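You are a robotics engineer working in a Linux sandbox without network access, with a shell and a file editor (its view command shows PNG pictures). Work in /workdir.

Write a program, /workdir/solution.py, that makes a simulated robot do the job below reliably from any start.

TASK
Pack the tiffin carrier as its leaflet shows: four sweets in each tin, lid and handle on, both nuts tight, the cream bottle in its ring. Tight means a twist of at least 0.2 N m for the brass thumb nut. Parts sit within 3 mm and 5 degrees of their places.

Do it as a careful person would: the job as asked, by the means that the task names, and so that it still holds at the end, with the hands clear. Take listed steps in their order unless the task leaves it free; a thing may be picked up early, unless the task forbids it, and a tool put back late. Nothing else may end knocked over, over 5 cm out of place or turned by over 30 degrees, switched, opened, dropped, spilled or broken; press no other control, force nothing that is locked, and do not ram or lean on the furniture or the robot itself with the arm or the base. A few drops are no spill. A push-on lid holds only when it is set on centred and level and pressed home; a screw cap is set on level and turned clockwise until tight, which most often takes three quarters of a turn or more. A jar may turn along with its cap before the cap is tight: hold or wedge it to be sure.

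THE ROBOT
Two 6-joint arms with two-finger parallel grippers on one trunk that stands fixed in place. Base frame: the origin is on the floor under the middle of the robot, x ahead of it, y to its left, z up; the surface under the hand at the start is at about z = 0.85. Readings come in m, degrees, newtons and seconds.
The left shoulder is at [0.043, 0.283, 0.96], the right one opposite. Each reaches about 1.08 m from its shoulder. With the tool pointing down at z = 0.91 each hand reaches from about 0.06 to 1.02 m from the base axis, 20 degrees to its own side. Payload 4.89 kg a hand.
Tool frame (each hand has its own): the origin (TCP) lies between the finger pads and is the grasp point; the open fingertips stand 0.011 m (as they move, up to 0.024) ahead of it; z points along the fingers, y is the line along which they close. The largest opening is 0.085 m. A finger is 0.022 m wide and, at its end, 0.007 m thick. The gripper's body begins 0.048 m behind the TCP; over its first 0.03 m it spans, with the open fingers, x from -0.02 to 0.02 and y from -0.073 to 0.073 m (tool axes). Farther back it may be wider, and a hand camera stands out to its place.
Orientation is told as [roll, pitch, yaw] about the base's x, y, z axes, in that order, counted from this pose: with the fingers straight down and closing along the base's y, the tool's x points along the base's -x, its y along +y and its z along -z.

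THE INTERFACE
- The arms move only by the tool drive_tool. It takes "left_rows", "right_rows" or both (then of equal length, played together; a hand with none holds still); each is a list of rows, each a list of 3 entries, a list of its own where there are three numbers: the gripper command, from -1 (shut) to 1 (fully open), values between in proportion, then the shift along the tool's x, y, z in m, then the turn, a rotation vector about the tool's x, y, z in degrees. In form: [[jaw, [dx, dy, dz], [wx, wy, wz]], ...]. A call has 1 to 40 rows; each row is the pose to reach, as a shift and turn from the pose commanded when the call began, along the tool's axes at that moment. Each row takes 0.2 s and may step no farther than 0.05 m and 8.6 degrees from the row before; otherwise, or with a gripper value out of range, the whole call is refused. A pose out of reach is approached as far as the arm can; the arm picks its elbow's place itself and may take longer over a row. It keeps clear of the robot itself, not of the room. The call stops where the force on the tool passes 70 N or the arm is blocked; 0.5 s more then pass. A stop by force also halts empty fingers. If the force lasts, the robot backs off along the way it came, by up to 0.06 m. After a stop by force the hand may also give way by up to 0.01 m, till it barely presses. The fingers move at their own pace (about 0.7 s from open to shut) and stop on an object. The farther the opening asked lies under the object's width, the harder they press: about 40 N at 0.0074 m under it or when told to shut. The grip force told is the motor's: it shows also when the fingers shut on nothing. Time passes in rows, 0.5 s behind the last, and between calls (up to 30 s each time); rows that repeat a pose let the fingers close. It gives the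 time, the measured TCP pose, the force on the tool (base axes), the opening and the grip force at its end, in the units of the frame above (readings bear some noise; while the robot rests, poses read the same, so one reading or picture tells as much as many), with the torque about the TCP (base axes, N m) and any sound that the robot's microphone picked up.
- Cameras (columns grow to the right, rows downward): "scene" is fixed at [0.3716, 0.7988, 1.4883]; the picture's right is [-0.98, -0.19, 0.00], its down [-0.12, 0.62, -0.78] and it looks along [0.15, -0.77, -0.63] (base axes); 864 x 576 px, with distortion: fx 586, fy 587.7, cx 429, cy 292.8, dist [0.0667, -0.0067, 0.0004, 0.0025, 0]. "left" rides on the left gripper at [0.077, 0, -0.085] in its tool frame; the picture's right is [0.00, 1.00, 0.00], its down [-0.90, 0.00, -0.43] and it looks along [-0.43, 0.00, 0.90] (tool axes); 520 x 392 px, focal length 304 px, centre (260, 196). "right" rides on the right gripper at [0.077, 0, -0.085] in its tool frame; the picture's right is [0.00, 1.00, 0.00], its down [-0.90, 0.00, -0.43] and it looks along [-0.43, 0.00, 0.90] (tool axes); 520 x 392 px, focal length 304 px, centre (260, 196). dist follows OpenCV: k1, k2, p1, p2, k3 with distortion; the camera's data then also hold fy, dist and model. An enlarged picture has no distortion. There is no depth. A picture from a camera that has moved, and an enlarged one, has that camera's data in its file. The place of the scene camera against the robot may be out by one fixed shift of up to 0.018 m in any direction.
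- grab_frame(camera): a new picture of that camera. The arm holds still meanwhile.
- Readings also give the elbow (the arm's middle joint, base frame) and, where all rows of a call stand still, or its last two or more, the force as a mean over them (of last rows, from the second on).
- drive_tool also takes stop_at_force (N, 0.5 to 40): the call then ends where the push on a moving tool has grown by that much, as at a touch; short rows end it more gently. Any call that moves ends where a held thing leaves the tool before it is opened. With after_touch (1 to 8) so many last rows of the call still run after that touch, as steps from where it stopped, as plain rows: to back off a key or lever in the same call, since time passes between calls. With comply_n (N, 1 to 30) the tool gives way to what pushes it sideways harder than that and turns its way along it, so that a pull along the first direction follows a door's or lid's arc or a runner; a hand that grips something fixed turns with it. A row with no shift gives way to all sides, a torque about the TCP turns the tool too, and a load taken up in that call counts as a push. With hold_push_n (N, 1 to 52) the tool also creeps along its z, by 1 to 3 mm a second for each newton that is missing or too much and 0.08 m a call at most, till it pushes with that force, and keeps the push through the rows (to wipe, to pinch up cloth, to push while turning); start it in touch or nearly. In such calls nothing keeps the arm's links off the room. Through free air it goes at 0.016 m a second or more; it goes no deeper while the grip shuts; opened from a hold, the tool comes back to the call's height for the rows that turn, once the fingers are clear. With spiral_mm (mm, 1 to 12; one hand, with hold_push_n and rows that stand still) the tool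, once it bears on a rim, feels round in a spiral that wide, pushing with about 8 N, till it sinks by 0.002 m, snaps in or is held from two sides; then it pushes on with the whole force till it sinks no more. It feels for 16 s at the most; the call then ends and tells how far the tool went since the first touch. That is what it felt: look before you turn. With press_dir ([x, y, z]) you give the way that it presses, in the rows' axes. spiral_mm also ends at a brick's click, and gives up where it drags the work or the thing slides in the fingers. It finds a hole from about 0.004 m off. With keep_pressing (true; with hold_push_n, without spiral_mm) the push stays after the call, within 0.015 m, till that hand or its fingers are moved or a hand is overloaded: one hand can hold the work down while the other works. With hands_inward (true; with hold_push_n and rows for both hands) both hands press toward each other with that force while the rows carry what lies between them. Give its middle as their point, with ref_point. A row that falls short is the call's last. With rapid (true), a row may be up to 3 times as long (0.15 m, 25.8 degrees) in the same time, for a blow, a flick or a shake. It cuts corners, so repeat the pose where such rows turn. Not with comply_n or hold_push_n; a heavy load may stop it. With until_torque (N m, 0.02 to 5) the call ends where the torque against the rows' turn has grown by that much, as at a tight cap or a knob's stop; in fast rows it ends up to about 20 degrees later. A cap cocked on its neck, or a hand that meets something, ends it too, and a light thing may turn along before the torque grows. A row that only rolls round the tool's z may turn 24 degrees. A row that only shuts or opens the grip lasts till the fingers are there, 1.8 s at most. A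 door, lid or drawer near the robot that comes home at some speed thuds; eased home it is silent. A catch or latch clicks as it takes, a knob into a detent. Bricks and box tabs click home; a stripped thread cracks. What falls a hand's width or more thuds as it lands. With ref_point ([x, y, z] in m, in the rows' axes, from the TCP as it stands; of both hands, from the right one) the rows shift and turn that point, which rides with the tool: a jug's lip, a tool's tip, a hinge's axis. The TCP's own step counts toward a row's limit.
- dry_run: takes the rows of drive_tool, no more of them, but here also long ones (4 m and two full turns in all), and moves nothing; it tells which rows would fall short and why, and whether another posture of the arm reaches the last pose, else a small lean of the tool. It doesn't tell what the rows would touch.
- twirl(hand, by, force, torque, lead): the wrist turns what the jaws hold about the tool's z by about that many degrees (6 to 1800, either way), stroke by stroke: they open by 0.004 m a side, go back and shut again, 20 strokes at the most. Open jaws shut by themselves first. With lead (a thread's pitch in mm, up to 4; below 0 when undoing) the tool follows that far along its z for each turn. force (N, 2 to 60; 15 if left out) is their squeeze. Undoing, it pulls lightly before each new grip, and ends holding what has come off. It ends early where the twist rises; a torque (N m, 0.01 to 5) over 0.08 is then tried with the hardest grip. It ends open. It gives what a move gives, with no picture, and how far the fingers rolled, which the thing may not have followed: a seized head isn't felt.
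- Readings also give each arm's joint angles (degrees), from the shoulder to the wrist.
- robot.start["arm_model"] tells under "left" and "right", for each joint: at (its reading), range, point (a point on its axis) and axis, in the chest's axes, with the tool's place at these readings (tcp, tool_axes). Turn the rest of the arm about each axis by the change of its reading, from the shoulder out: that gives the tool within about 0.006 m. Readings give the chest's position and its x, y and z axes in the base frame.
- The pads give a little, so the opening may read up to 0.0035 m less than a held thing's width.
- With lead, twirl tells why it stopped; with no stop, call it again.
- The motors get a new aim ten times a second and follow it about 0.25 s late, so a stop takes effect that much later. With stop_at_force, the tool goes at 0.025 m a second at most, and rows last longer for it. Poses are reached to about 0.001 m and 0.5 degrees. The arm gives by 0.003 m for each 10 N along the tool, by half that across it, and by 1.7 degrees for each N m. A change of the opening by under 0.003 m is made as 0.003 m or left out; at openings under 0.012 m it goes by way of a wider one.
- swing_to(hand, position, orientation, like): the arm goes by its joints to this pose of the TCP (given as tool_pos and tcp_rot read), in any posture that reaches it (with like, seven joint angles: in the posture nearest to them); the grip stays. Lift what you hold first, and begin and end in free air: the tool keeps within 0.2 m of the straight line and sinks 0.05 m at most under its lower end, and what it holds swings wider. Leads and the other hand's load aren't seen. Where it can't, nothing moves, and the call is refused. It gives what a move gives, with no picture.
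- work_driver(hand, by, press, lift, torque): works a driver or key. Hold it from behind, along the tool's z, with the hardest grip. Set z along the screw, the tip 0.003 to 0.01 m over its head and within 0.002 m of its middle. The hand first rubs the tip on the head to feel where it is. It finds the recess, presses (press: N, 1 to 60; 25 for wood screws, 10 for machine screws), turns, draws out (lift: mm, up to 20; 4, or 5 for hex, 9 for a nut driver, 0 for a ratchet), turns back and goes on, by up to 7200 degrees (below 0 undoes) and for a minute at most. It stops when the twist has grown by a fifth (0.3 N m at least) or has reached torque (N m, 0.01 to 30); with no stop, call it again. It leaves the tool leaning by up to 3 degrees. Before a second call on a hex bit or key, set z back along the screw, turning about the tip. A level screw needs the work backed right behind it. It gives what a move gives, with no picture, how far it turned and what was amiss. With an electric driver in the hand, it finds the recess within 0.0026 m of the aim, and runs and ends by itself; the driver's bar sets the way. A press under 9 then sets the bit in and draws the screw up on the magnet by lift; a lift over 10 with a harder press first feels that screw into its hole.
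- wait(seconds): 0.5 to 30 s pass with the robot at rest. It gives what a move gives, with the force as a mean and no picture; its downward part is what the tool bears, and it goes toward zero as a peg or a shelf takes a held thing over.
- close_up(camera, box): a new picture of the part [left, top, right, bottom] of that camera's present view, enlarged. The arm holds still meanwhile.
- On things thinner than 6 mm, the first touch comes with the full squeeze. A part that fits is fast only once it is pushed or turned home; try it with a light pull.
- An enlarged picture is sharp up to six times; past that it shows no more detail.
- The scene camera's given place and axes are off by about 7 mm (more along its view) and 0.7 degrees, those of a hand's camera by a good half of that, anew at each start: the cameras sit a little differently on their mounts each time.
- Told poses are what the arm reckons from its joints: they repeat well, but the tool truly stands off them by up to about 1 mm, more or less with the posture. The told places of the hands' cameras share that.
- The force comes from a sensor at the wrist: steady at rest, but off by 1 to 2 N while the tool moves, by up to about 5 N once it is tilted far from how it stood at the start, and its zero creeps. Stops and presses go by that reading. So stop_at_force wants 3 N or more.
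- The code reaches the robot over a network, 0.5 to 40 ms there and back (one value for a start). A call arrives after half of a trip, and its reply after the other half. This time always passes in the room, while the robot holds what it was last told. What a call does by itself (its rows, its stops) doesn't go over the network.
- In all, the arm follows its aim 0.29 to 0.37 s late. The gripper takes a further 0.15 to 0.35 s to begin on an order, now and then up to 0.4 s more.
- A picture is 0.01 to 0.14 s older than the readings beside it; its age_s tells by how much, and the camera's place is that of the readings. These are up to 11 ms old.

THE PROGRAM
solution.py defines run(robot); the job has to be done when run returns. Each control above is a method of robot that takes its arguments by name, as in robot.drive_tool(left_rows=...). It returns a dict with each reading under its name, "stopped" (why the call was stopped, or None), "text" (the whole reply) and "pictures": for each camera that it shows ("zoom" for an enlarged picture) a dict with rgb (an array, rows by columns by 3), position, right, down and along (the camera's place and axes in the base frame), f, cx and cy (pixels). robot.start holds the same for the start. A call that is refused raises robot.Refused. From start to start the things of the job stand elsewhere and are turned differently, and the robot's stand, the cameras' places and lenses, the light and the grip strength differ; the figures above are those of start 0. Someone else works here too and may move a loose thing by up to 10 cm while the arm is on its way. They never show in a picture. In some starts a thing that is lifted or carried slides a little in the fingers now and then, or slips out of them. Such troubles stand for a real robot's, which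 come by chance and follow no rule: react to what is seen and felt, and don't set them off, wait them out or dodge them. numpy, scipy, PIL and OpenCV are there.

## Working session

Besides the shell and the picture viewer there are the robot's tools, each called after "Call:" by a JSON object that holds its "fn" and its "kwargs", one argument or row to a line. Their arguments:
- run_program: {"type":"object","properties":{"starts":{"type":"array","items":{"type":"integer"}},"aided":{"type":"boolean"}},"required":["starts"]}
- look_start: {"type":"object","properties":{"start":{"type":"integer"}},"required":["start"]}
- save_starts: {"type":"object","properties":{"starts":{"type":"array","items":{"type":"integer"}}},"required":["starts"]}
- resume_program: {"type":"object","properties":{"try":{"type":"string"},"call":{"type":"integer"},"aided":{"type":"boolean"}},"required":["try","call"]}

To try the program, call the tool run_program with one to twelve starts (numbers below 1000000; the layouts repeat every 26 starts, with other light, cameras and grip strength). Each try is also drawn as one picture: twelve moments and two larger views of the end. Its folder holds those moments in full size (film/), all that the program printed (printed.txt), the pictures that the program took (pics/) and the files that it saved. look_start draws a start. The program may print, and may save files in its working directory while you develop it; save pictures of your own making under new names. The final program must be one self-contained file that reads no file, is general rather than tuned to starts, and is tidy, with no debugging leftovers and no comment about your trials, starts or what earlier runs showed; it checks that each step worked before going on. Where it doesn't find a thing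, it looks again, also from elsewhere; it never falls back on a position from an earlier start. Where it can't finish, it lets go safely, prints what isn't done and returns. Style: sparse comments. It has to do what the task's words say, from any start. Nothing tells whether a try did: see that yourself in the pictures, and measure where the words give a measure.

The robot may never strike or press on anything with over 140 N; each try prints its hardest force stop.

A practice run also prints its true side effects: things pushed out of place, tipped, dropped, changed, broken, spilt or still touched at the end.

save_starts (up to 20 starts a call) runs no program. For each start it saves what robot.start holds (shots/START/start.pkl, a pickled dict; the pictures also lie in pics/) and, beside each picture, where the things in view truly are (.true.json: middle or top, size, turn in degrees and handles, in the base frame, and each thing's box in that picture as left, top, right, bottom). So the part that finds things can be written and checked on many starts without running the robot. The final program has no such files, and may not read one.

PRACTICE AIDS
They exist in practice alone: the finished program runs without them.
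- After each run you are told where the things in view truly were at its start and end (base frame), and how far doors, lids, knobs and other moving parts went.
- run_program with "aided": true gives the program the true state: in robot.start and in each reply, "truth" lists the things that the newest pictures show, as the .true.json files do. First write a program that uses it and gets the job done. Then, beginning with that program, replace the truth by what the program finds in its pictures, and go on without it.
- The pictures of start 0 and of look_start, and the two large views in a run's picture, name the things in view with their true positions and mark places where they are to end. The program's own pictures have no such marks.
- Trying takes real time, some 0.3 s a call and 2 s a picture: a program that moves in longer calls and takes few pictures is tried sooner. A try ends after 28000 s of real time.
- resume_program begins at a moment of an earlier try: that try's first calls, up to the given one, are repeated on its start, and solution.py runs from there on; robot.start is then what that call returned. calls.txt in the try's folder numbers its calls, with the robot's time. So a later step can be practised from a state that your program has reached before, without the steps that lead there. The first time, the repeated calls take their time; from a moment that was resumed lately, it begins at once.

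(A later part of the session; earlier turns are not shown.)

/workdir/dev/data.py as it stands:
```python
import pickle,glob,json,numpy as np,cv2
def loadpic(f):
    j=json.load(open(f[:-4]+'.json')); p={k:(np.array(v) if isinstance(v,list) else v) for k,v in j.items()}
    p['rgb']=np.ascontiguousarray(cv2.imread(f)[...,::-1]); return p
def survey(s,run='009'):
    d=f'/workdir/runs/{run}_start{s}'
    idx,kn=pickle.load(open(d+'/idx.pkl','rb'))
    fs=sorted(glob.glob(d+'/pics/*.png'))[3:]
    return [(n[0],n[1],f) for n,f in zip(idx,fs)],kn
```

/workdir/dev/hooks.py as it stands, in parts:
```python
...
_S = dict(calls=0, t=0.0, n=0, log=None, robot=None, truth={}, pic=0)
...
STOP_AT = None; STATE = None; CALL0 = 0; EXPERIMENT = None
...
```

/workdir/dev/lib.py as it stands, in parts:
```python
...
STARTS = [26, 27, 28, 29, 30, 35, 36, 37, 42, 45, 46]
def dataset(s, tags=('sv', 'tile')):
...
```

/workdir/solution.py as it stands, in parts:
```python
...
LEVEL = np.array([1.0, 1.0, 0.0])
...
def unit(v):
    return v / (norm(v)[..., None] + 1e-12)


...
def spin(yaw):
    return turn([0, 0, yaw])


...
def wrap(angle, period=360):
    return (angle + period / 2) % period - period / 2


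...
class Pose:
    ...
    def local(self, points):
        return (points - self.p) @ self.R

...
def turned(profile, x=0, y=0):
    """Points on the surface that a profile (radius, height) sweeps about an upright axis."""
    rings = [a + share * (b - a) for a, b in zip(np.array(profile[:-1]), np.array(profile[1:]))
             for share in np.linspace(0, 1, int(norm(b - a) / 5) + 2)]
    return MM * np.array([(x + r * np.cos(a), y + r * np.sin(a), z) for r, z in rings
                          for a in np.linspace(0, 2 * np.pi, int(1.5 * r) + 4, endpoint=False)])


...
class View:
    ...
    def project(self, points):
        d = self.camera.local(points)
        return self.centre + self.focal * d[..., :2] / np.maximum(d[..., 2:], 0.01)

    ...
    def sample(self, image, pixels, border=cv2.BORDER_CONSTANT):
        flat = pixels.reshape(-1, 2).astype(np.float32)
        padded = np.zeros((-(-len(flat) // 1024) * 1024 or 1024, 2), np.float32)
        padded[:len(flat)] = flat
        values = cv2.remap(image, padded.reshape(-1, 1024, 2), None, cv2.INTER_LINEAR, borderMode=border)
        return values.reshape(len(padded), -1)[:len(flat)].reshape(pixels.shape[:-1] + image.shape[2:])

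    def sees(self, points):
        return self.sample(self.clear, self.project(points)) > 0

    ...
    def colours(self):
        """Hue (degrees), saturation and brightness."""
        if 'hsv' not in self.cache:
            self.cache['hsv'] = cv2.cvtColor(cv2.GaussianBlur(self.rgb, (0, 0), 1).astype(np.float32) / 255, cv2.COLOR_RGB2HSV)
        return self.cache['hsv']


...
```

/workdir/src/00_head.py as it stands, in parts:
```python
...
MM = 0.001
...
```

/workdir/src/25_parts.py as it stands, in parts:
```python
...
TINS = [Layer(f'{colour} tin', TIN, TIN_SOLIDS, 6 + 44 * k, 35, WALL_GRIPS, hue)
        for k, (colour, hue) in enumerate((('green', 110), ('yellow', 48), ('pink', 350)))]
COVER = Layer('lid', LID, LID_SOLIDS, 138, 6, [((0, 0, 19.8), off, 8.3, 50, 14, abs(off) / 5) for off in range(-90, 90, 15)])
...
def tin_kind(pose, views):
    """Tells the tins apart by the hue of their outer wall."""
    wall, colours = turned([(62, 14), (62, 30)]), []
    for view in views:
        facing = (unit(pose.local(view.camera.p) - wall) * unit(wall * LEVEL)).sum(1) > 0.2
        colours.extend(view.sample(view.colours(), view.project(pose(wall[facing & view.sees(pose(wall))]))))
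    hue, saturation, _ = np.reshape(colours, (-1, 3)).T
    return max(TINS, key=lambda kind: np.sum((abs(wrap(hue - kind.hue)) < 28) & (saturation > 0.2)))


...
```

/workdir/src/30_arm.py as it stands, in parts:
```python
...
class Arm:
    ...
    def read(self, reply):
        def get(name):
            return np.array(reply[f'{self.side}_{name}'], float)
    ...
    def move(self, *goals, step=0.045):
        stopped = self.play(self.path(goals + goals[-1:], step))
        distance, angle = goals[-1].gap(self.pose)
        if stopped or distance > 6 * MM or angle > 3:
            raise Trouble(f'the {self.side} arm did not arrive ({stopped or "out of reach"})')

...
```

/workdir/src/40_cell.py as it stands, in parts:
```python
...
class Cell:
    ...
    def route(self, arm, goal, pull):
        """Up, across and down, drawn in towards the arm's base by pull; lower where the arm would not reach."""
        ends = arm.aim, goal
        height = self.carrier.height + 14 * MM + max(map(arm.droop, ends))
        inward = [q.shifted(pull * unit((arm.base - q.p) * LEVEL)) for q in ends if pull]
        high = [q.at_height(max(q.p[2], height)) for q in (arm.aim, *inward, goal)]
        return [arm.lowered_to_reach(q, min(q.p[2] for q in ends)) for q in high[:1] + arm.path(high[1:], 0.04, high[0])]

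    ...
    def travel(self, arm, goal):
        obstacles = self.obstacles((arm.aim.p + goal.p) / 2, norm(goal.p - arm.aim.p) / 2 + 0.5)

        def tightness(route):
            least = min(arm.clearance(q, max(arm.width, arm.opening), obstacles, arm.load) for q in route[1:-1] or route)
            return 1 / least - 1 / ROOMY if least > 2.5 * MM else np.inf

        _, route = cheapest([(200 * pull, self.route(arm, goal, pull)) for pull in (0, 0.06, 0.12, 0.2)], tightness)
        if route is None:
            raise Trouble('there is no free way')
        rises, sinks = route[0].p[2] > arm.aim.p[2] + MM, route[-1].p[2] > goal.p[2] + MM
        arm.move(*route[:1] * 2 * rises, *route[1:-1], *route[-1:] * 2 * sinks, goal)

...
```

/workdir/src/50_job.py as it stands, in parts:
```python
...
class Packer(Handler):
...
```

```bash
    def persistent_load(self, i): return _S['robot'] if i == 'robot' else globals()[i[1:]] if i[0] == '#' else _KINDS[i]
def _plain(o):
    if isinstance(o, Kind): return ('K', o.name)
    if o is _S['robot']: return ('R',)
    if type(o).__name__ in ('Packer', 'Arm', 'Carrier', 'Thing', 'Pose', 'Board', 'Hold'): return ('O', type(o).__name__, _plain(o.__dict__))
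    if isinstance(o, dict): return ('D', [(k, _plain(v)) for k, v in o.items()])
    if isinstance(o, list): return ('L', [_plain(v) for v in o])
    if isinstance(o, np.ndarray): return ('A', o.tolist())
    return ('V', o.item() if isinstance(o, np.generic) else o)
def _rich(o):
    t = o[0]
    if t == 'K': return _KINDS[o[1]]
    if t == 'R': return _S['robot']
    if t == 'O':
        x = object.__new__(globals()[o[1]]); x.__dict__.update(_rich(o[2])); return x
    if t == 'D': return {k: _rich(v) for k, v in o[1]}
    if t == 'L': return [_rich(v) for v in o[1]]
    if t == 'A': return np.array(o[1])
    return o[1]
def _overlay(view, items, text):
    s = 260 / view.rgb.shape[0]
    im = cv2.resize(view.rgb, None, fx=s, fy=s, interpolation=cv2.INTER_AREA)
    c = cv2.resize(view.clear, im.shape[1::-1], interpolation=cv2.INTER_NEAREST)
    im[cv2.morphologyEx(c, cv2.MORPH_GRADIENT, np.ones((2, 2))) > 0] = (0, 255, 255)
    for shape, pose in items:
        P, T, N, cue, shown = shape.edges(pose.local(view.camera.p))
        for u in view.project(pose(P[shown])):
            if abs(u).max() < 3000: cv2.circle(im, tuple(np.round(((u + .5) * s - .5) * 16).astype(int)), 12, (255, 0, 0), -1, cv2.LINE_AA, 4)
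    cv2.putText(im, text, (2, 12), 0, 0.42, (255, 255, 255), 3); cv2.putText(im, text, (2, 12), 0, 0.42, (200, 0, 0), 1)
    return im
def _save(views, items, tag):
    ims = [_overlay(v, items, '%d %s' % (_S['calls'], tag)) for v in views[:3]]
    _S['pic'] += 1
    cv2.imwrite('ov_%04d_%04d_%s.jpg' % (_S['calls'], _S['pic'], tag.split()[0]), np.hstack(ims)[..., ::-1], [1, 88])
def _truth(name, p):
    c = [t for t in _S['truth'].get('last', []) if name.split()[0] in t['name']]
    if not c: return ''
    t = min(c, key=lambda t: norm(np.array(t['centre']) - p))
    return 'err %s tilt %s' % (((p - t['centre']) * 1e3).round(1), t['tilt'])
import sys as _sys
_fit, _bg = fit, best_guess
def fit(shape, start, views, *a, **k):
    pose, share = _fit(shape, start, views, *a, **k)
    who = _sys._getframe(1).f_code.co_name
    if who not in ('best_guess', '__init__', '<listcomp>') or (who == '<listcomp>' and _sys._getframe(2).f_code.co_name == 'regard_load'):
        L(' fit', who, _f(pose), 'moved', ((pose.p - start.p) * 1e3).round(1), '%.1f' % start.gap(pose)[1], 'share %.2f' % share)
        if who != 'find': _save(views, [(shape, pose)], '%s %.2f' % (who.strip('<>'), share))
    return pose, share
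def best_guess(kind, guesses, views, *a, **k):
    th = _bg(kind, guesses, views, *a, **k)
    who = _sys._getframe(1).f_code.co_name
    if who != 'identify':
        L(' guess', who, kind.name, _f(th.pose), 'moved', ((th.pose.p - guesses[0][0].p) * 1e3).round(1), 'score %.2f' % th.score, _truth(kind.name, th.pose.p))
        _save([v.patch(th.pose.p, kind.radius + 0.014) for v in views], [(kind.shape, th.pose)], '%s %.2f' % (who, th.score))
    return th
_id = identify
def identify(spot, views, *a, **k):
    th = _id(spot, views, *a, **k)
    who = _sys._getframe(1).f_code.co_name
    if who != 'find_small' or th.score > 0.15: L(' identify', who, th.kind.name, _f(th.pose), 'score %.2f' % th.score, _truth(th.kind.name, th.pose.p) if who != 'find_small' else '')
    if who != 'find_small': _save([v.patch(th.pose.p, th.kind.radius + 0.014) for v in views], [(th.kind.shape, th.pose)], '%s %.2f' % (who, th.score))
    return th
def _trace(cls, name, show=None):
    f = getattr(cls, name)
    def g(self, *a, **k):
        t0 = _time.process_time()
        try: r = f(self, *a, **k)
        except Trouble as e:
            L('TROUBLE in', name, e); raise
        if show: L(name, show(self, r, *a, **k), 'cpu %.1f' % (_time.process_time() - t0))
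        return r
    setattr(cls, name, g)
_trace(Arm, 'touch', lambda s, r, goal, **k: '%s %s left %s F %s T %s' % (s.side, r, ((s.pose.p - goal.p) * 1e3).round(1), s.force.round(1), s.torque.round(2)))
_trace(Arm, 'grip', lambda s, r, o: '%s asked %.1f width %.1f squeeze %.1f' % (s.side, o * 1e3, s.width * 1e3, s.squeeze))
_trace(Arm, 'regard_load', lambda s, r: '%s %s w %.1f sq %.1f' % (s.load.kind.name, _f(s.load.pose), s.width * 1e3, s.squeeze))
_trace(Handler, 'seek', lambda s, r, *a: '%s %s %s hold %s yaw %.0f lean %s' % (r[0].side, r[1].kind.name, _f(r[1].pose), (r[2].pose.p * 1e3).round(0), *[np.round(v) for v in yaw_and_lean(r[2].pose.R)]))
_trace(Handler, 'set_aside', lambda s, r, arm: _f(s.loose[-1].pose))
_trace(Cell, 'survey', lambda s, r: ' '.join('%s:%.2f/%.0f' % (t.kind.name[:4], t.score, t.pose.tilt) for t in s.loose))
_trace(Cell, 'calibrate', lambda s, r, arm, tin: '%s %s %s' % (r, (arm.fix[:3] * 1e3).round(1), np.degrees(arm.fix[3:]).round(2)))
_adv = Packer.advance
def _advance(self):
    open('state_%04d.txt' % _S['calls'], 'w').write(_b64.b64encode(_zl.compress(_pk.dumps(_plain(self)))).decode())
    L('=== STEP', self.next_step()[0].name)
    if STOP_AT and STOP_AT(self): raise SystemExit
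    return _adv(self)
Packer.advance = _advance
_run = run
def run(robot):
    _S['robot'] = robot; _S['log'] = open('log.txt', 'w'); _S['calls'] = CALL0
    def note(r):
        if 'time' in r: _S['t'] = r['time']
        if r.get('truth') is not None and r.get('pictures'): _S['truth']['last'] = r['truth'] if isinstance(r['truth'], list) else r['truth']['things']
        return r
    for nm in ('grab_frame', 'close_up', 'drive_tool', 'wait', 'twirl', 'swing_to', 'dry_run', 'work_driver'):
        def wrapf(f, nm=nm):
            def g(**k):
                _S['calls'] += 1
                r = note(f(**k))
                if r.get('stopped') and 'stop_at_force' not in k or nm == 'twirl' or VERBOSE(k): L(nm, 'stopped:', r.get('stopped'), '|', r['text'][:700].replace('\n', ' ; '))
                return r
            return g
        setattr(robot, nm, wrapf(getattr(robot, nm)))
    if STATE:
        state = _rich(_pk.loads(_zl.decompress(_b64.b64decode(STATE))))
        def init(self, robot): self.__dict__.update(state.__dict__)
        Packer.__init__ = init; Packer.prepare = lambda self: None
        sv = Packer.survey
        def once(self): Packer.survey = sv
        Packer.survey = once
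    try: (EXPERIMENT or _run)(robot)
    except SystemExit: L('exit')
    except Exception:
        L(_tb.format_exc()); print(_tb.format_exc()[-600:])
    L('END')
STOP_AT = None; STATE = None; CALL0 = 0; EXPERIMENT = None
def VERBOSE(k): return any(key in k for key in ('until_torque', 'hold_push_n', 'comply_n'))
E
cat > dev/build.py <<'E'
"""build.py [final] | [resume RUN CALL] [extra file or code ...]"""
import sys, glob, os
a = sys.argv[1:]
s = ''.join(open(f).read() for f in sorted(glob.glob('/workdir/src/*.py')))
if a[:1] != ['final']:
    s += open('/workdir/dev/hooks.py').read()
    if a[:1] == ['resume']:
        s += 'STATE = %r\nCALL0 = %d\n' % (open('/workdir/runs/%s/state_%04d.txt' % (a[1], int(a[2]))).read(), int(a[2])); a = a[3:]
    for x in a: s += (open(x).read() if os.path.exists(x) else x) + '\n'
compile(s, 'solution.py', 'exec')
open('/workdir/solution.py', 'w').write(s); print(len(s.splitlines()), 'lines')
E
python3 dev/build.py "STOP_AT = lambda p: len(p.carrier.sweets) >= 1"; cat runs/013_start27/calls.txt | head -8; cd /workdir; python3 -c "
import solution; print(solution.SURROUNDINGS.shape, [len(k.body) for k in solution.SMALL+solution.TINS+[solution.COVER,solution.YOKE,solution.BASE]])"; python3 -m pyflakes solution.py 2>&1 | head
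```

```text
1610 lines
1 2.1 s drive_tool
2 2.1 s grab_frame
3 2.2 s grab_frame
4 6.5 s drive_tool
5 8.2 s drive_tool
6 8.2 s close_up
7 11.3 s drive_tool
8 11.4 s close_up
(5103, 3) [338, 330, 330, 248, 598, 2397, 2397, 2397, 1389, 1041, 1154]
python3.13: No module named pyflakes
```

Call:
{"fn": "run_program", "kwargs": {
  "starts": [26],
  "aided": true
}}

```text
start 26: the program ran to its end; ended at 3 s after 4 calls; force stops 0; side effects: none; picture: runs/014_start26/film.png
truly, at the start (base frame, m): tiffin frame middle [0.641, -0.02, 0.945], turned -90.0 degrees; green tiffin tin middle [0.745, 0.326, 0.882], turned -3.0 degrees; coconut pudding middle [0.753, -0.393, 0.868], turned 162.0 degrees; coconut pudding middle [0.627, -0.43, 0.864], turned 136.0 degrees; coconut pudding middle [0.558, -0.153, 0.868], turned 10.0 degrees; coconut pudding middle [0.433, -0.014, 0.865], turned -98.0 degrees; yellow tiffin tin middle [0.67, 0.155, 0.882], turned 0.0 degrees; golden yolk sweet middle [0.681, -0.363, 0.871], turned 90.0 degrees; golden yolk sweet middle [0.656, -0.291, 0.871], turned -108.0 degrees; golden yolk sweet middle [0.784, -0.245, 0.867], turned -84.0 degrees; golden yolk sweet middle [0.686, -0.214, 0.871], turned 31.0 degrees; pink tiffin tin middle [0.495, -0.359, 0.882], turned 90.0 degrees; flower dumpling middle [0.578, -0.233, 0.871], turned -159.0 degrees; flower dumpling middle [0.728, -0.278, 0.871], turned 89.0 degrees; flower dumpling middle [0.788, -0.104, 0.863], turned -104.0 degrees; flower dumpling middle [0.745, -0.165, 0.871], turned 141.0 degrees
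truly, at the end (base frame, m): tiffin frame middle [0.641, -0.02, 0.945], turned -90.0 degrees; green tiffin tin middle [0.745, 0.326, 0.882], turned -3.0 degrees; coconut pudding middle [0.753, -0.393, 0.868], turned 162.0 degrees; coconut pudding middle [0.627, -0.43, 0.864], turned 136.0 degrees; coconut pudding middle [0.558, -0.153, 0.868], turned 10.0 degrees; coconut pudding middle [0.433, -0.014, 0.865], turned -98.0 degrees; yellow tiffin tin middle [0.67, 0.155, 0.882], turned 0.0 degrees; golden yolk sweet middle [0.681, -0.363, 0.871], turned 90.0 degrees; golden yolk sweet middle [0.656, -0.291, 0.871], turned -108.0 degrees; golden yolk sweet middle [0.784, -0.245, 0.867], turned -84.0 degrees; golden yolk sweet middle [0.686, -0.214, 0.871], turned 31.0 degrees; pink tiffin tin middle [0.495, -0.359, 0.882], turned 90.0 degrees; flower dumpling middle [0.578, -0.233, 0.871], turned -159.0 degrees; flower dumpling middle [0.728, -0.278, 0.871], turned 89.0 degrees; flower dumpling middle [0.788, -0.104, 0.863], turned -104.0 degrees; flower dumpling middle [0.745, -0.165, 0.871], turned 141.0 degrees
aside):
       ~~~~~~~~~~~~~~^^^^^^^^^^^^^^^^^^^^^^^^^^^^^^^^^^^^^^^^^^^^^^^^^^^^^^^^^^^^^^^^^^^^^^^^^^^^^^^
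  File "solution.py", line 1078, in view_from
    self.go(arm, pose, None if arm.load else 85 * MM)
    ~~~~~~~^^^^^^^^^^^^^^^^^^^^^^^^^^^^^^^^^^^^^^^^^^
  File "solution.py", line 1056, in go
    self.travel(other, other.home)
    ~~~~~~~~~~~^^^^^^^^^^^^^^^^^^^
  File "solution.py", line 1072, in travel
    arm.move(*route[:1] * 2 * rises, *route[1:-1], *route[-1:] * 2 * sinks, goal)
              ~~~~~~~~~~~~~~^~~~~~~
TypeError: can't multiply sequence by non-int of type 'numpy.bool'
```

```bash
cd /workdir; wc -l src/*; python3 - <<'E'
p='/workdir/src/40_cell.py'; s=open(p).read()
s=s.replace('''        rises, sinks = route[0].p[2] > arm.aim.p[2] + MM, route[-1].p[2] > goal.p[2] + MM
        arm.move(*route[:1] * 2 * rises, *route[1:-1], *route[-1:] * 2 * sinks, goal)''','''        up = route[:1] * 2 if route[0].p[2] > arm.aim.p[2] + MM else []
        over = route[-1:] * 2 if route[-1].p[2] > goal.p[2] + MM else []
        arm.move(*up, *route[1:-1], *over, goal)''')
open(p,'w').write(s)
E
python3 dev/build.py "STOP_AT = lambda p: len(p.carrier.sweets) >= 1"
```

```text
  139 src/00_head.py
  180 src/10_shapes.py
  295 src/20_vision.py
  160 src/25_parts.py
  187 src/30_arm.py
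  228 src/40_cell.py
  289 src/50_job.py
 1478 total
1611 lines
```

Call:
{"fn": "run_program", "kwargs": {
  "starts": [26],
  "aided": true
}}

```text
start 26: the program ran to its end; ended at 3171 s after 5463 calls; force stops 0; side effects: none; picture: runs/015_start26/film.png
truly, at the start (base frame, m): tiffin frame middle [0.641, -0.02, 0.945], turned -90.0 degrees; green tiffin tin middle [0.745, 0.326, 0.882], turned -3.0 degrees; coconut pudding middle [0.753, -0.393, 0.868], turned 162.0 degrees; coconut pudding middle [0.627, -0.43, 0.864], turned 136.0 degrees; coconut pudding middle [0.558, -0.153, 0.868], turned 10.0 degrees; coconut pudding middle [0.433, -0.014, 0.865], turned -98.0 degrees; yellow tiffin tin middle [0.67, 0.155, 0.882], turned 0.0 degrees; golden yolk sweet middle [0.681, -0.363, 0.871], turned 90.0 degrees; golden yolk sweet middle [0.656, -0.291, 0.871], turned -108.0 degrees; golden yolk sweet middle [0.784, -0.245, 0.867], turned -84.0 degrees; golden yolk sweet middle [0.686, -0.214, 0.871], turned 31.0 degrees; pink tiffin tin middle [0.495, -0.359, 0.882], turned 90.0 degrees; flower dumpling middle [0.578, -0.233, 0.871], turned -159.0 degrees; flower dumpling middle [0.728, -0.278, 0.871], turned 89.0 degrees; flower dumpling middle [0.788, -0.104, 0.863], turned -104.0 degrees; flower dumpling middle [0.745, -0.165, 0.871], turned 141.0 degrees
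truly, at the end (base frame, m): tiffin frame middle [0.641, -0.02, 0.945], turned -90.0 degrees; green tiffin tin middle [0.745, 0.326, 0.882], turned -3.0 degrees; coconut pudding middle [0.753, -0.393, 0.868], turned 162.0 degrees; coconut pudding middle [0.627, -0.43, 0.864], turned 136.0 degrees; coconut pudding middle [0.558, -0.153, 0.868], turned 10.0 degrees; yellow tiffin tin middle [0.67, 0.155, 0.882], turned 0.0 degrees; golden yolk sweet middle [0.681, -0.363, 0.871], turned 90.0 degrees; golden yolk sweet middle [0.656, -0.291, 0.871], turned -108.0 degrees; golden yolk sweet middle [0.784, -0.245, 0.867], turned -84.0 degrees; golden yolk sweet middle [0.686, -0.214, 0.871], turned 31.0 degrees; pink tiffin tin middle [0.495, -0.359, 0.882], turned 90.0 degrees; flower dumpling middle [0.578, -0.233, 0.871], turned -159.0 degrees; flower dumpling middle [0.728, -0.278, 0.871], turned 89.0 degrees; flower dumpling middle [0.788, -0.104, 0.863], turned -104.0 degrees; flower dumpling middle [0.745, -0.165, 0.871], turned 141.0 degrees; blue tiffin lid middle [0.466, 0.354, 0.869], turned -80.0 degrees
 found that can be taken
Trying again: no green tin was found that can be taken
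Trying again: no green tin was found that can be taken
Trying again: no green tin was found that can be taken
Trying again: no green tin was found that can be taken
Trying again: no green tin was found that can be taken
Trying again: no green tin was found that can be taken
Trying again: no green tin was found that can be taken
Trying again: no green tin was found that can be taken
Trying again: no green tin was found that can be taken
Trying again: no green tin was found that can be taken
Trying again: no green tin was found that can be taken
Trying again: no green tin was found that can be taken
Trying again: no green tin was found that can be taken
Trying again: no green tin was found that can be taken
Trying again: no green tin was found that can be taken
Trying again: no green tin was found that can be taken
Trying again: no green tin was found that can be taken
Trying again: no green tin was found that can be taken
Trying again: no green tin was found that can be taken
Trying again: no green tin was found that can be taken
Trying again: no green tin was found that can be taken
Trying again: no green tin was found that can be taken
Trying again: no green tin was found that can be taken
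Trying again: no green tin was found that can be taken
Trying again: no green tin was found that can be taken
Trying again: no green tin was found that can be taken
Trying again: no green tin was found that can be taken
Trying again: no green tin was found that can be taken
Trying again: no green tin was found that can be taken
Trying again: no green tin was found that can be taken
Trying again: no green tin was found that can be taken
Trying again: no green tin was found that can be taken
Trying again: no green tin was found that can be taken
Trying again: no green tin was found that can be taken
Trying again: no green tin was found that can be taken
Trying again: no green tin was found that can be taken
Trying again: no green tin was found that can be taken
Trying again: no green tin was found that can be taken
Trying again: no green tin was found that can be taken
Trying again: no green tin was found that can be taken
Trying again: no green tin was found that can be taken
Trying again: no green tin was found that can be taken
Trying again: no green tin was found that can be taken
Trying again: no green tin was found that can be taken
Trying again: no green tin was found that can be taken
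```

```bash
cd /workdir/runs/015_start26; head -70 log.txt | cut -c1-220; du -sh .; df -h /workdir | tail -1
```

```text
[19 24]  fit calibrate (670.6 155.4 857.8 t0.0 y-0.0) moved [-1.4 -0.6 -0.2] 0.0 share 0.99
[19 24]  fit calibrate (670.6 155.4 857.8 t0.1 y-0.0) moved [-0. -0. -0.] 0.1 share 0.95
[19 24] calibrate True [ 1.7 -3.7 -1.2] [ 0.01 -0.19  0.04] cpu 0.3
[34 43]  fit calibrate (494.7 -359.2 858.7 t0.1 y90.0) moved [ 0.7 -7.2  0.7] 0.1 share 0.99
[34 43]  fit calibrate (494.7 -359.2 858.8 t0.0 y89.9) moved [0.  0.  0.1] 0.1 share 0.94
[34 43] calibrate True [-5.1 -1.4 -3.4] [-0.21 -0.1  -0.07] cpu 0.3
[123 66]  fit find (670.6 155.0 857.9 t0.2 y-0.0) moved [ 0.6 -1.  -0.1] 0.2 share 0.90
[123 66]  fit find (495.1 -359.4 858.3 t0.2 y89.9) moved [-0.9  0.6  0.3] 0.2 share 0.95
[123 66]  fit find (745.7 326.2 857.5 t0.1 y-2.7) moved [-0.3  0.2 -0.5] 2.7 share 0.90
[123 66]  fit find (466.6 354.2 857.4 t0.3 y99.9) moved [ 0.6  0.2 -0.6] 0.3 share 0.95
[123 66]  fit find (665.3 -19.9 858.7 t0.3 y90.0) moved [-0.7  0.1  0.7] 0.3 share 0.71
[123 66]  fit find (485.5 -130.1 857.8 t0.9 y89.9) moved [-0.5 -0.1 -0.2] 2.0 share 0.76
[123 66]  identify find_small coconut pudding (557.7 -152.0 867.6 t0.2 y-0.0) score 0.41 
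[123 66]  identify find_small flower dumpling (578.1 -233.5 871.0 t0.1 y0.0) score 0.52 
[123 66]  identify find_small flower dumpling (727.8 -278.0 871.3 t0.2 y-0.0) score 0.58 
[123 66]  identify find_small flower dumpling (745.4 -165.2 871.4 t0.1 y-0.0) score 0.55 
[123 66]  identify find_small coconut pudding (754.2 -394.1 867.7 t0.0 y0.0) score 0.42 
[123 66]  identify find_small golden yolk sweet (784.3 -245.3 868.7 t21.3 y10.8) score 0.47 
[123 66]  identify find_small flower dumpling (787.6 -104.0 863.4 t0.1 y0.0) score 0.35 
[123 66]  identify find_small golden yolk sweet (656.1 -290.8 871.5 t0.1 y0.0) score 0.50 
[123 66]  identify find_small golden yolk sweet (681.6 -363.8 870.9 t0.0 y0.0) score 0.40 
[123 66]  identify find_small coconut pudding (432.2 -14.0 865.4 t28.3 y5.3) score 0.54 
[123 66]  identify find_small thumb nut (533.7 180.1 867.6 t0.1 y-0.0) score 0.54 
[123 66]  identify find_small golden yolk sweet (686.0 -214.0 870.5 t0.1 y-0.0) score 0.39 
[123 66]  identify find_small coconut pudding (627.7 -430.8 865.2 t22.9 y6.7) score 0.49 
[123 66]  identify find_small thumb nut (427.9 -79.7 859.5 t0.0 y0.0) score 0.25 
[123 66]  identify find_small cream bottle (615.7 262.0 895.4 t0.1 y-0.0) score 0.62 
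[123 66]  identify find_small golden yolk sweet (742.1 -526.7 866.3 t83.7 y2.7) score 0.24 
[123 66]  identify find_small golden yolk sweet (741.0 -458.3 867.0 t82.7 y-2.2) score 0.20 
[123 66]  identify find_small flower dumpling (454.0 268.2 874.1 t90.4 y153.0) score 0.20 
[123 66] survey yell:1.00/0 yell:1.00/0 yell:1.00/0 lid:1.00/0 hand:1.00/1 coco:0.41/0 flow:0.52/0 flow:0.58/0 flow:0.55/0 coco:0.42/0 gold:0.47/21 flow:0.35/0 gold:0.50/0 gold:0.40/0 coco:0.54/28 thum:0.54/0 gold:0.39/0
[123 66] === STEP green tin
[123 66] TROUBLE in seek no green tin was found that can be taken
[212 117]  fit find (495.3 -359.2 858.6 t0.2 y89.9) moved [-0.7  0.8  0.6] 0.2 share 0.94
[212 117]  fit find (670.8 154.9 857.8 t0.1 y-0.0) moved [ 0.8  0.9 -0.2] 0.1 share 0.97
[212 117]  fit find (745.9 326.0 857.6 t0.3 y-2.7) moved [-0.1 -0.  -0.4] 2.7 share 0.93
[212 117]  fit find (466.8 354.3 857.5 t0.1 y99.7) moved [ 0.8  0.3 -0.5] 0.3 share 0.91
[212 117]  fit find (665.3 -19.9 858.1 t0.3 y90.1) moved [-0.7  0.1  0.1] 0.3 share 0.74
[212 117]  fit find (485.0 -130.0 858.5 t0.1 y90.0) moved [ 1.  -0.   0.5] 2.0 share 0.97
[212 117]  identify find_small flower dumpling (578.2 -232.8 870.8 t0.1 y0.0) score 0.57 
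[212 117]  identify find_small coconut pudding (558.2 -153.6 868.4 t0.1 y-0.0) score 0.46 
[212 117]  identify find_small flower dumpling (729.2 -277.9 871.2 t0.1 y-0.0) score 0.60 
[212 117]  identify find_small flower dumpling (745.4 -164.7 871.1 t0.1 y0.0) score 0.54 
[212 117]  identify find_small coconut pudding (754.0 -393.9 868.4 t0.1 y0.0) score 0.38 
[212 117]  identify find_small golden yolk sweet (784.6 -245.5 868.0 t22.8 y9.9) score 0.51 
[212 117]  identify find_small flower dumpling (789.8 -103.9 863.2 t0.4 y0.0) score 0.41 
[212 117]  identify find_small coconut pudding (431.9 -14.0 865.9 t28.6 y-4.7) score 0.53 
[212 117]  identify find_small golden yolk sweet (656.1 -291.4 870.7 t0.0 y-0.0) score 0.46 
[212 117]  identify find_small golden yolk sweet (681.6 -362.5 871.2 t0.1 y-0.0) score 0.45 
[212 117]  identify find_small thumb nut (533.8 180.0 867.5 t0.1 y0.0) score 0.60 
[212 117]  identify find_small golden yolk sweet (686.0 -214.1 870.8 t0.1 y-0.0) score 0.45 
[212 117]  identify find_small coconut pudding (628.1 -430.3 864.8 t25.3 y5.8) score 0.45 
[212 117]  identify find_small golden yolk sweet (433.8 -91.8 873.8 t85.0 y-0.2) score 0.24 
[212 117]  identify find_small cream bottle (615.8 261.9 895.1 t0.1 y-0.0) score 0.61 
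[212 117]  identify find_small golden yolk sweet (455.3 -194.9 863.1 t0.0 y-0.0) score 0.17 
[212 117]  identify find_small golden yolk sweet (455.2 -68.2 862.9 t0.0 y0.0) score 0.17 
[212 117]  identify find_small golden yolk sweet (388.1 -475.0 866.2 t88.3 y1.1) score 0.27 
[212 117] survey yell:1.00/0 yell:1.00/0 yell:1.00/0 lid:1.00/0 hand:1.00/0 flow:0.57/0 coco:0.46/0 flow:0.60/0 flow:0.54/0 coco:0.38/0 gold:0.51/23 flow:0.41/0 coco:0.53/29 gold:0.46/0 gold:0.45/0 thum:0.60/0 gold:0.45/
[212 117] === STEP green tin
[212 117] TROUBLE in seek no green tin was found that can be taken
[301 168]  fit find (670.5 155.0 858.1 t0.3 y0.0) moved [ 0.5 -1.   0.1] 0.3 share 0.91
[301 168]  fit find (495.1 -359.4 858.4 t0.1 y89.8) moved [-0.9  0.6  0.4] 0.2 share 0.96
[301 168]  fit find (745.7 326.2 857.8 t0.2 y-2.7) moved [-0.3  0.2 -0.2] 2.7 share 0.98
[301 168]  fit find (466.4 354.4 857.6 t0.4 y99.8) moved [ 0.4  0.4 -0.4] 0.4 share 0.98
[301 168]  fit find (665.4 -19.9 858.4 t0.4 y90.0) moved [-0.6  0.1  0.4] 0.4 share 0.79
[301 168]  fit find (485.0 -130.2 858.5 t0.1 y90.1) moved [ 1.  -0.2  0.5] 1.9 share 0.87
[301 168]  identify find_small coconut pudding (558.1 -153.8 867.3 t0.2 y0.0) score 0.45 
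[301 168]  identify find_small flower dumpling (577.9 -233.5 870.5 t0.2 y-0.0) score 0.53 
[301 168]  identify find_small flower dumpling (728.2 -278.1 871.5 t0.1 y0.0) score 0.60 
[301 168]  identify find_small flower dumpling (745.4 -165.3 871.1 t0.2 y-0.0) score 0.55 
1.4G	.
/dev/vda        252G  3.7G   78G   5% /
```

```bash
cd /workdir; rm -rf runs/015_start26/pics runs/015_start26/state_[1-9]* runs/015_start26/ov_*
cd dev; cat > t12.py <<'E'
from lib import *
for s in STARTS:
    D,kn=dataset(s,('sv',)); out=f'{s}'
    for t in sorted([t for t in kn if 'tiffin tin' in t['name']],key=lambda t:t['name']):
        pose=Pose(np.array(t['centre'])-[0,0,.024],spin(t['yaw']))
        wall=turned([(59,20),(59,32)]); cs=[]
        for view in D['sv']:
            facing=(unit(pose.local(view.camera.p)-wall)*unit(wall*LEVEL)).sum(1)>0.35
            cs.extend(view.sample(view.colours(),view.project(pose(wall[facing&view.sees(pose(wall))]))))
        c=np.reshape(cs,(-1,3)); h=wrap(c[:,0]-60)+60
        out+=f" | {t['name'][:5]} n{len(c)} h{np.percentile(h,[15,50,85]).round()} s{np.median(c[:,1]):.2f}" if len(c) else ' | none'
    print(out)
E
export OMP_NUM_THREADS=1 OPENBLAS_NUM_THREADS=1; python3 t12.py
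```

```text
26 | green n172 h[75. 81. 88.] s0.53 | pink  n120 h[13. 16. 20.] s0.63 | yello n197 h[42. 43. 44.] s0.73
27 | green n185 h[ 87.  95. 120.] s0.40 | pink  n130 h[ 7. 11. 16.] s0.52 | yello n252 h[41. 42. 46.] s0.69
28 | green n202 h[74. 83. 87.] s0.43 | pink  n121 h[11. 14. 19.] s0.62 | yello n236 h[40. 43. 44.] s0.71
29 | green n183 h[ 80.  87. 102.] s0.42 | pink  n98 h[ 8. 10. 13.] s0.41 | yello n233 h[42. 43. 44.] s0.64
30 | green n213 h[ 91. 102. 131.] s0.39 | pink  n137 h[-2.  7. 12.] s0.49 | yello n241 h[42. 44. 47.] s0.62
35 | green n181 h[72. 80. 86.] s0.47 | pink  n113 h[ 6. 14. 19.] s0.47 | yello n252 h[41. 43. 46.] s0.72
36 | green n187 h[76. 83. 99.] s0.49 | pink  n141 h[ 9. 13. 17.] s0.57 | yello n254 h[40. 42. 44.] s0.76
37 | green n182 h[ 91. 102. 122.] s0.41 | pink  n92 h[ 1.  9. 13.] s0.40 | yello n220 h[45. 47. 48.] s0.65
42 | green n193 h[80. 89. 97.] s0.46 | pink  n148 h[ 8. 11. 15.] s0.58 | yello n215 h[43. 44. 44.] s0.70
45 | green n228 h[75. 81. 93.] s0.43 | pink  n180 h[13. 16. 20.] s0.56 | yello n229 h[39. 42. 43.] s0.70
46 | green n222 h[ 78.  93. 117.] s0.39 | pink  n152 h[ 9. 13. 22.] s0.53 | yello n225 h[43. 44. 45.] s0.63
```

```bash
cd /workdir; python3 - <<'E'
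p='/workdir/src/25_parts.py'; s=open(p).read()
s=s.replace("(('green', 110), ('yellow', 48), ('pink', 350))","(('green', 88), ('yellow', 44), ('pink', 10))")
s=s.replace('''    wall, colours = turned([(62, 14), (62, 30)]), []
    for view in views:
        facing = (unit(pose.local(view.camera.p) - wall) * unit(wall * LEVEL)).sum(1) > 0.2
        colours.extend(view.sample(view.colours(), view.project(pose(wall[facing & view.sees(pose(wall))]))))
    hue, saturation, _ = np.reshape(colours, (-1, 3)).T
    return max(TINS, key=lambda kind: np.sum((abs(wrap(hue - kind.hue)) < 28) & (saturation > 0.2)))
''','''    wall, hues = turned([(59, 20), (59, 32)]), [45.0]
    for view in views:
        facing = (unit(pose.local(view.camera.p) - wall) * unit(wall * LEVEL)).sum(1) > 0.35
        hues.extend(view.sample(view.colours(), view.project(pose(wall[facing & view.sees(pose(wall))])))[:, 0])
    return min(TINS, key=lambda kind: abs(np.median(wrap(np.array(hues) - 60)) + 60 - kind.hue))
''')
open(p,'w').write(s)
p='/workdir/dev/hooks.py'; s=open(p).read()
s=s.replace("    if STOP_AT and STOP_AT(self): raise SystemExit\n","    _S['n'] += 1\n    if STOP_AT and STOP_AT(self) or _S['n'] > MAX_STEPS: raise SystemExit\n")
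s=s.replace("_run = run\n","""_rec = Packer.recover
def _recover(self):
    _S['troubles'] = _S.get('troubles', 0) + 1
    if _S['troubles'] > MAX_TROUBLES: raise SystemExit
    return _rec(self)
Packer.recover = _recover
_run = run
""")
s=s.replace("STOP_AT = None;","MAX_STEPS = 36; MAX_TROUBLES = 0; STOP_AT = None;")
open(p,'w').write(s)
E
cat > dev/ov.py <<'E'
"""ov.py RUN from to [pattern]: sheet of overlays"""
import sys, glob, cv2, numpy as np, re
run, a, b = sys.argv[1], int(sys.argv[2]), int(sys.argv[3]); pat = sys.argv[4] if len(sys.argv) > 4 else ''
fs = [f for f in sorted(glob.glob(f'/workdir/runs/{run}/ov_*.jpg')) if a <= int(f.split('ov_')[1][:4]) <= b and re.search(pat, f.split('ov_')[1])]
rows, row, W = [], [], 1750
for f in fs:
    im = cv2.imread(f)
    if sum(i.shape[1] for i in row) + im.shape[1] > W: rows.append(row); row = []
    row.append(im)
rows.append(row); rows = [np.hstack(r) for r in rows[:5]]; w = max(r.shape[1] for r in rows)
cv2.imwrite('/workdir/pics/m1.png', np.vstack([np.pad(r, ((0, 0), (0, w - r.shape[1]), (0, 0))) for r in rows])); print(len(fs))
E
python3 dev/build.py "STOP_AT = lambda p: len(p.carrier.sweets) >= 1"
```

```text
1617 lines
```

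Call:
{"fn": "run_program", "kwargs": {
  "starts": [26],
  "aided": true
}}

```text
start 26: the program ran to its end; ended at 163 s after 170 calls; force stops 0; side effects: pinto tako2 is still touched; picture: runs/016_start26/film.png
truly, at the start (base frame, m): tiffin frame middle [0.641, -0.02, 0.945], turned -90.0 degrees; green tiffin tin middle [0.745, 0.326, 0.882], turned -3.0 degrees; coconut pudding middle [0.753, -0.393, 0.868], turned 162.0 degrees; coconut pudding middle [0.627, -0.43, 0.864], turned 136.0 degrees; coconut pudding middle [0.558, -0.153, 0.868], turned 10.0 degrees; coconut pudding middle [0.433, -0.014, 0.865], turned -98.0 degrees; yellow tiffin tin middle [0.67, 0.155, 0.882], turned 0.0 degrees; golden yolk sweet middle [0.681, -0.363, 0.871], turned 90.0 degrees; golden yolk sweet middle [0.656, -0.291, 0.871], turned -108.0 degrees; golden yolk sweet middle [0.784, -0.245, 0.867], turned -84.0 degrees; golden yolk sweet middle [0.686, -0.214, 0.871], turned 31.0 degrees; pink tiffin tin middle [0.495, -0.359, 0.882], turned 90.0 degrees; flower dumpling middle [0.578, -0.233, 0.871], turned -159.0 degrees; flower dumpling middle [0.728, -0.278, 0.871], turned 89.0 degrees; flower dumpling middle [0.788, -0.104, 0.863], turned -104.0 degrees; flower dumpling middle [0.745, -0.165, 0.871], turned 141.0 degrees
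truly, at the end (base frame, m): tiffin frame middle [0.641, -0.02, 0.945], turned -90.0 degrees; green tiffin tin middle [0.665, -0.019, 0.888], turned -90.0 degrees; coconut pudding middle [0.753, -0.393, 0.868], turned 162.0 degrees; coconut pudding middle [0.627, -0.43, 0.864], turned 136.0 degrees; coconut pudding middle [0.558, -0.154, 0.927], turned 10.0 degrees; coconut pudding middle [0.433, -0.014, 0.865], turned -98.0 degrees; yellow tiffin tin middle [0.67, 0.155, 0.882], turned 0.0 degrees; golden yolk sweet middle [0.681, -0.363, 0.871], turned 90.0 degrees; golden yolk sweet middle [0.656, -0.291, 0.871], turned -108.0 degrees; golden yolk sweet middle [0.784, -0.245, 0.867], turned -84.0 degrees; golden yolk sweet middle [0.686, -0.214, 0.871], turned 31.0 degrees; pink tiffin tin middle [0.495, -0.359, 0.882], turned 90.0 degrees; flower dumpling middle [0.578, -0.233, 0.871], turned -159.0 degrees; flower dumpling middle [0.728, -0.278, 0.871], turned 89.0 degrees; flower dumpling middle [0.788, -0.104, 0.863], turned -104.0 degrees; flower dumpling middle [0.745, -0.165, 0.871], turned 141.0 degrees
Trying again: the coconut pudding slipped out
```

```bash
cd /workdir/runs/016_start26; grep -v -e find_small -e 'fit find' log.txt | cut -c1-200 | head -70
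```

```text
[19 24]  fit calibrate (670.5 155.6 858.0 t0.1 y0.0) moved [-1.5 -0.4 -0. ] 0.1 share 0.99
[19 24]  fit calibrate (670.6 155.5 858.0 t0.1 y-0.1) moved [ 0.  -0.1  0. ] 0.1 share 0.95
[19 24] calibrate True [ 1.4 -3.6 -1.2] [ 0.02 -0.14  0.09] cpu 0.3
[34 43]  fit calibrate (494.8 -359.2 858.6 t0.2 y90.0) moved [ 0.8 -7.2  0.6] 0.2 share 0.99
[34 43]  fit calibrate (494.9 -359.2 858.7 t0.1 y89.8) moved [ 0.1 -0.   0.1] 0.2 share 0.95
[34 43] calibrate True [-5.1 -0.6 -3.2] [-0.05 -0.11  0.03] cpu 0.3
[123 65] survey yell:1.00/0 pink:1.00/0 gree:1.00/0 lid:1.00/0 hand:1.00/1 coco:0.45/0 flow:0.58/0 flow:0.55/0 flow:0.54/0 coco:0.43/0 gold:0.50/19 gold:0.41/0 coco:0.54/29 gold:0.45/0 flow:0.38/0 thu
[123 65] === STEP green tin
[129 100]  fit measure (665.5 -19.4 858.6 t0.2 y89.9) moved [0.2 0.5 0.6] 0.2 share 0.93
[129 100]  fit measure (665.5 -19.5 857.9 t0.0 y89.9) moved [-0.1 -0.  -0.1] 0.0 share 0.78
[135 106]  fit inspect (745.6 326.2 857.3 t0.2 y-2.8) moved [-0.4  0.  -0.2] 0.1 share 0.93
[135 106] seek left green tin (745.6 326.2 857.3 t0.2 y-2.8) hold [742. 265. 908.] yaw -3 lean [ 0. -0.  0.] cpu 1.0
[137 109]  fit pick (745.6 326.4 857.1 t0.2 y-2.7) moved [-0.   0.2 -0.2] 0.1 share 0.89
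[138 112] touch left False left [-0.2 -0.2  0.2] F [-0.5  0.   0.6] T [ 0.01 -0.1   0.02] cpu 0.0
[139 114] grip left asked 0.0 width 4.0 squeeze 28.8 cpu 0.0
[141 115]  fit regard_load (746.0 325.6 917.4 t0.6 y-3.1) moved [ 0.1 -1.  -0.1] 0.6 share 0.92
[141 115]  fit regard_load (746.1 325.6 917.3 t0.6 y-3.2) moved [-3.6 -0.7 -0.5] 6.0 share 0.92
[141 115]  fit regard_load (745.8 325.4 917.7 t0.7 y-3.2) moved [ 3.6 -1.3 -0. ] 5.9 share 0.85
[141 115] regard_load green tin (-0.4 60.3 51.2 t179.6 y-179.7) w 4.0 sq 28.1 cpu 0.1
[143 120]  fit regard_load (665.5 -18.8 1022.1 t0.3 y-89.9) moved [ 0.1  1.  -3.1] 0.2 share 0.93
[143 120]  fit regard_load (665.6 -18.9 1022.0 t0.3 y-89.9) moved [ 0.2  4.7 -3.5] 5.9 share 0.93
[143 120]  fit regard_load (664.7 -16.8 1025.0 t2.4 y-91.1) moved [-0.6 -0.7 -0.4] 4.4 share 0.47
[143 120] regard_load green tin (0.6 60.5 54.4 t179.4 y-179.7) w 4.0 sq 28.7 cpu 0.1
[144 120]  fit measure (665.7 -19.2 857.9 t0.0 y90.0) moved [ 0.2  0.2 -0. ] 0.1 share 0.89
[144 120]  fit measure (665.7 -19.3 858.0 t0.0 y90.0) moved [ 0. -0. -0.] 0.0 share 0.97
[146 124] touch left False left [0.2 0.1 0.1] F [-0.6 -0.3 -0.7] T [ 0.05  0.   -0.01] cpu 0.0
[147 131] touch left True left [0.1 0.7 5.4] F [-0.7  0.1  1.5] T [0.03 0.05 0.02] cpu 0.0
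[148 132] grip left asked 15.0 width 14.7 squeeze 0.1 cpu 0.0
[155 141]  fit measure (665.7 -19.0 864.1 t0.1 y90.0) moved [-0.   0.2  0.1] 0.1 share 0.95
[155 141]  fit measure (665.3 -19.5 857.9 t0.0 y90.1) moved [-0.4 -0.4 -0.1] 0.0 share 0.84
[155 141] === STEP coconut pudding
[162 150]  identify inspect coconut pudding (558.3 -153.6 867.9 t0.1 y0.0) score 0.50 err [ 0.3 -0.6 -0.1] tilt 0
[162 150] seek right coconut pudding (558.3 -153.6 867.9 t0.1 y0.0) hold [ 558. -154.  890.] yaw 10 lean [0. 0. 0.] cpu 0.8
[164 154]  guess pick coconut pudding (559.2 -153.4 867.9 t0.0 y-0.0) moved [ 0.9  0.3 -0. ] score 0.52 err [ 1.2 -0.4 -0.1] tilt 0
[166 157] touch right False left [ 0.4 -0.3  0.2] F [0.  0.6 0.1] T [-0.09  0.01  0.02] cpu 0.0
[167 159] drive_tool stopped: stopped in row 3 (right hand): the held thing left the tool; the commanded pose is now the measured one | time: 159.0 ; left_tool_pos: [0.4001, 0.4698, 1.1504] ; left_tcp
[167 159] grip right asked 29.8 width 40.0 squeeze 0.1 cpu 0.0
[168 160] grip right asked 33.8 width 33.7 squeeze 0.1 cpu 0.0
[169 162] grip right asked 29.2 width 29.3 squeeze 2.1 cpu 0.0
[170 163] TROUBLE in regard_load the coconut pudding slipped out
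[170 163] exit
[170 163] END
```

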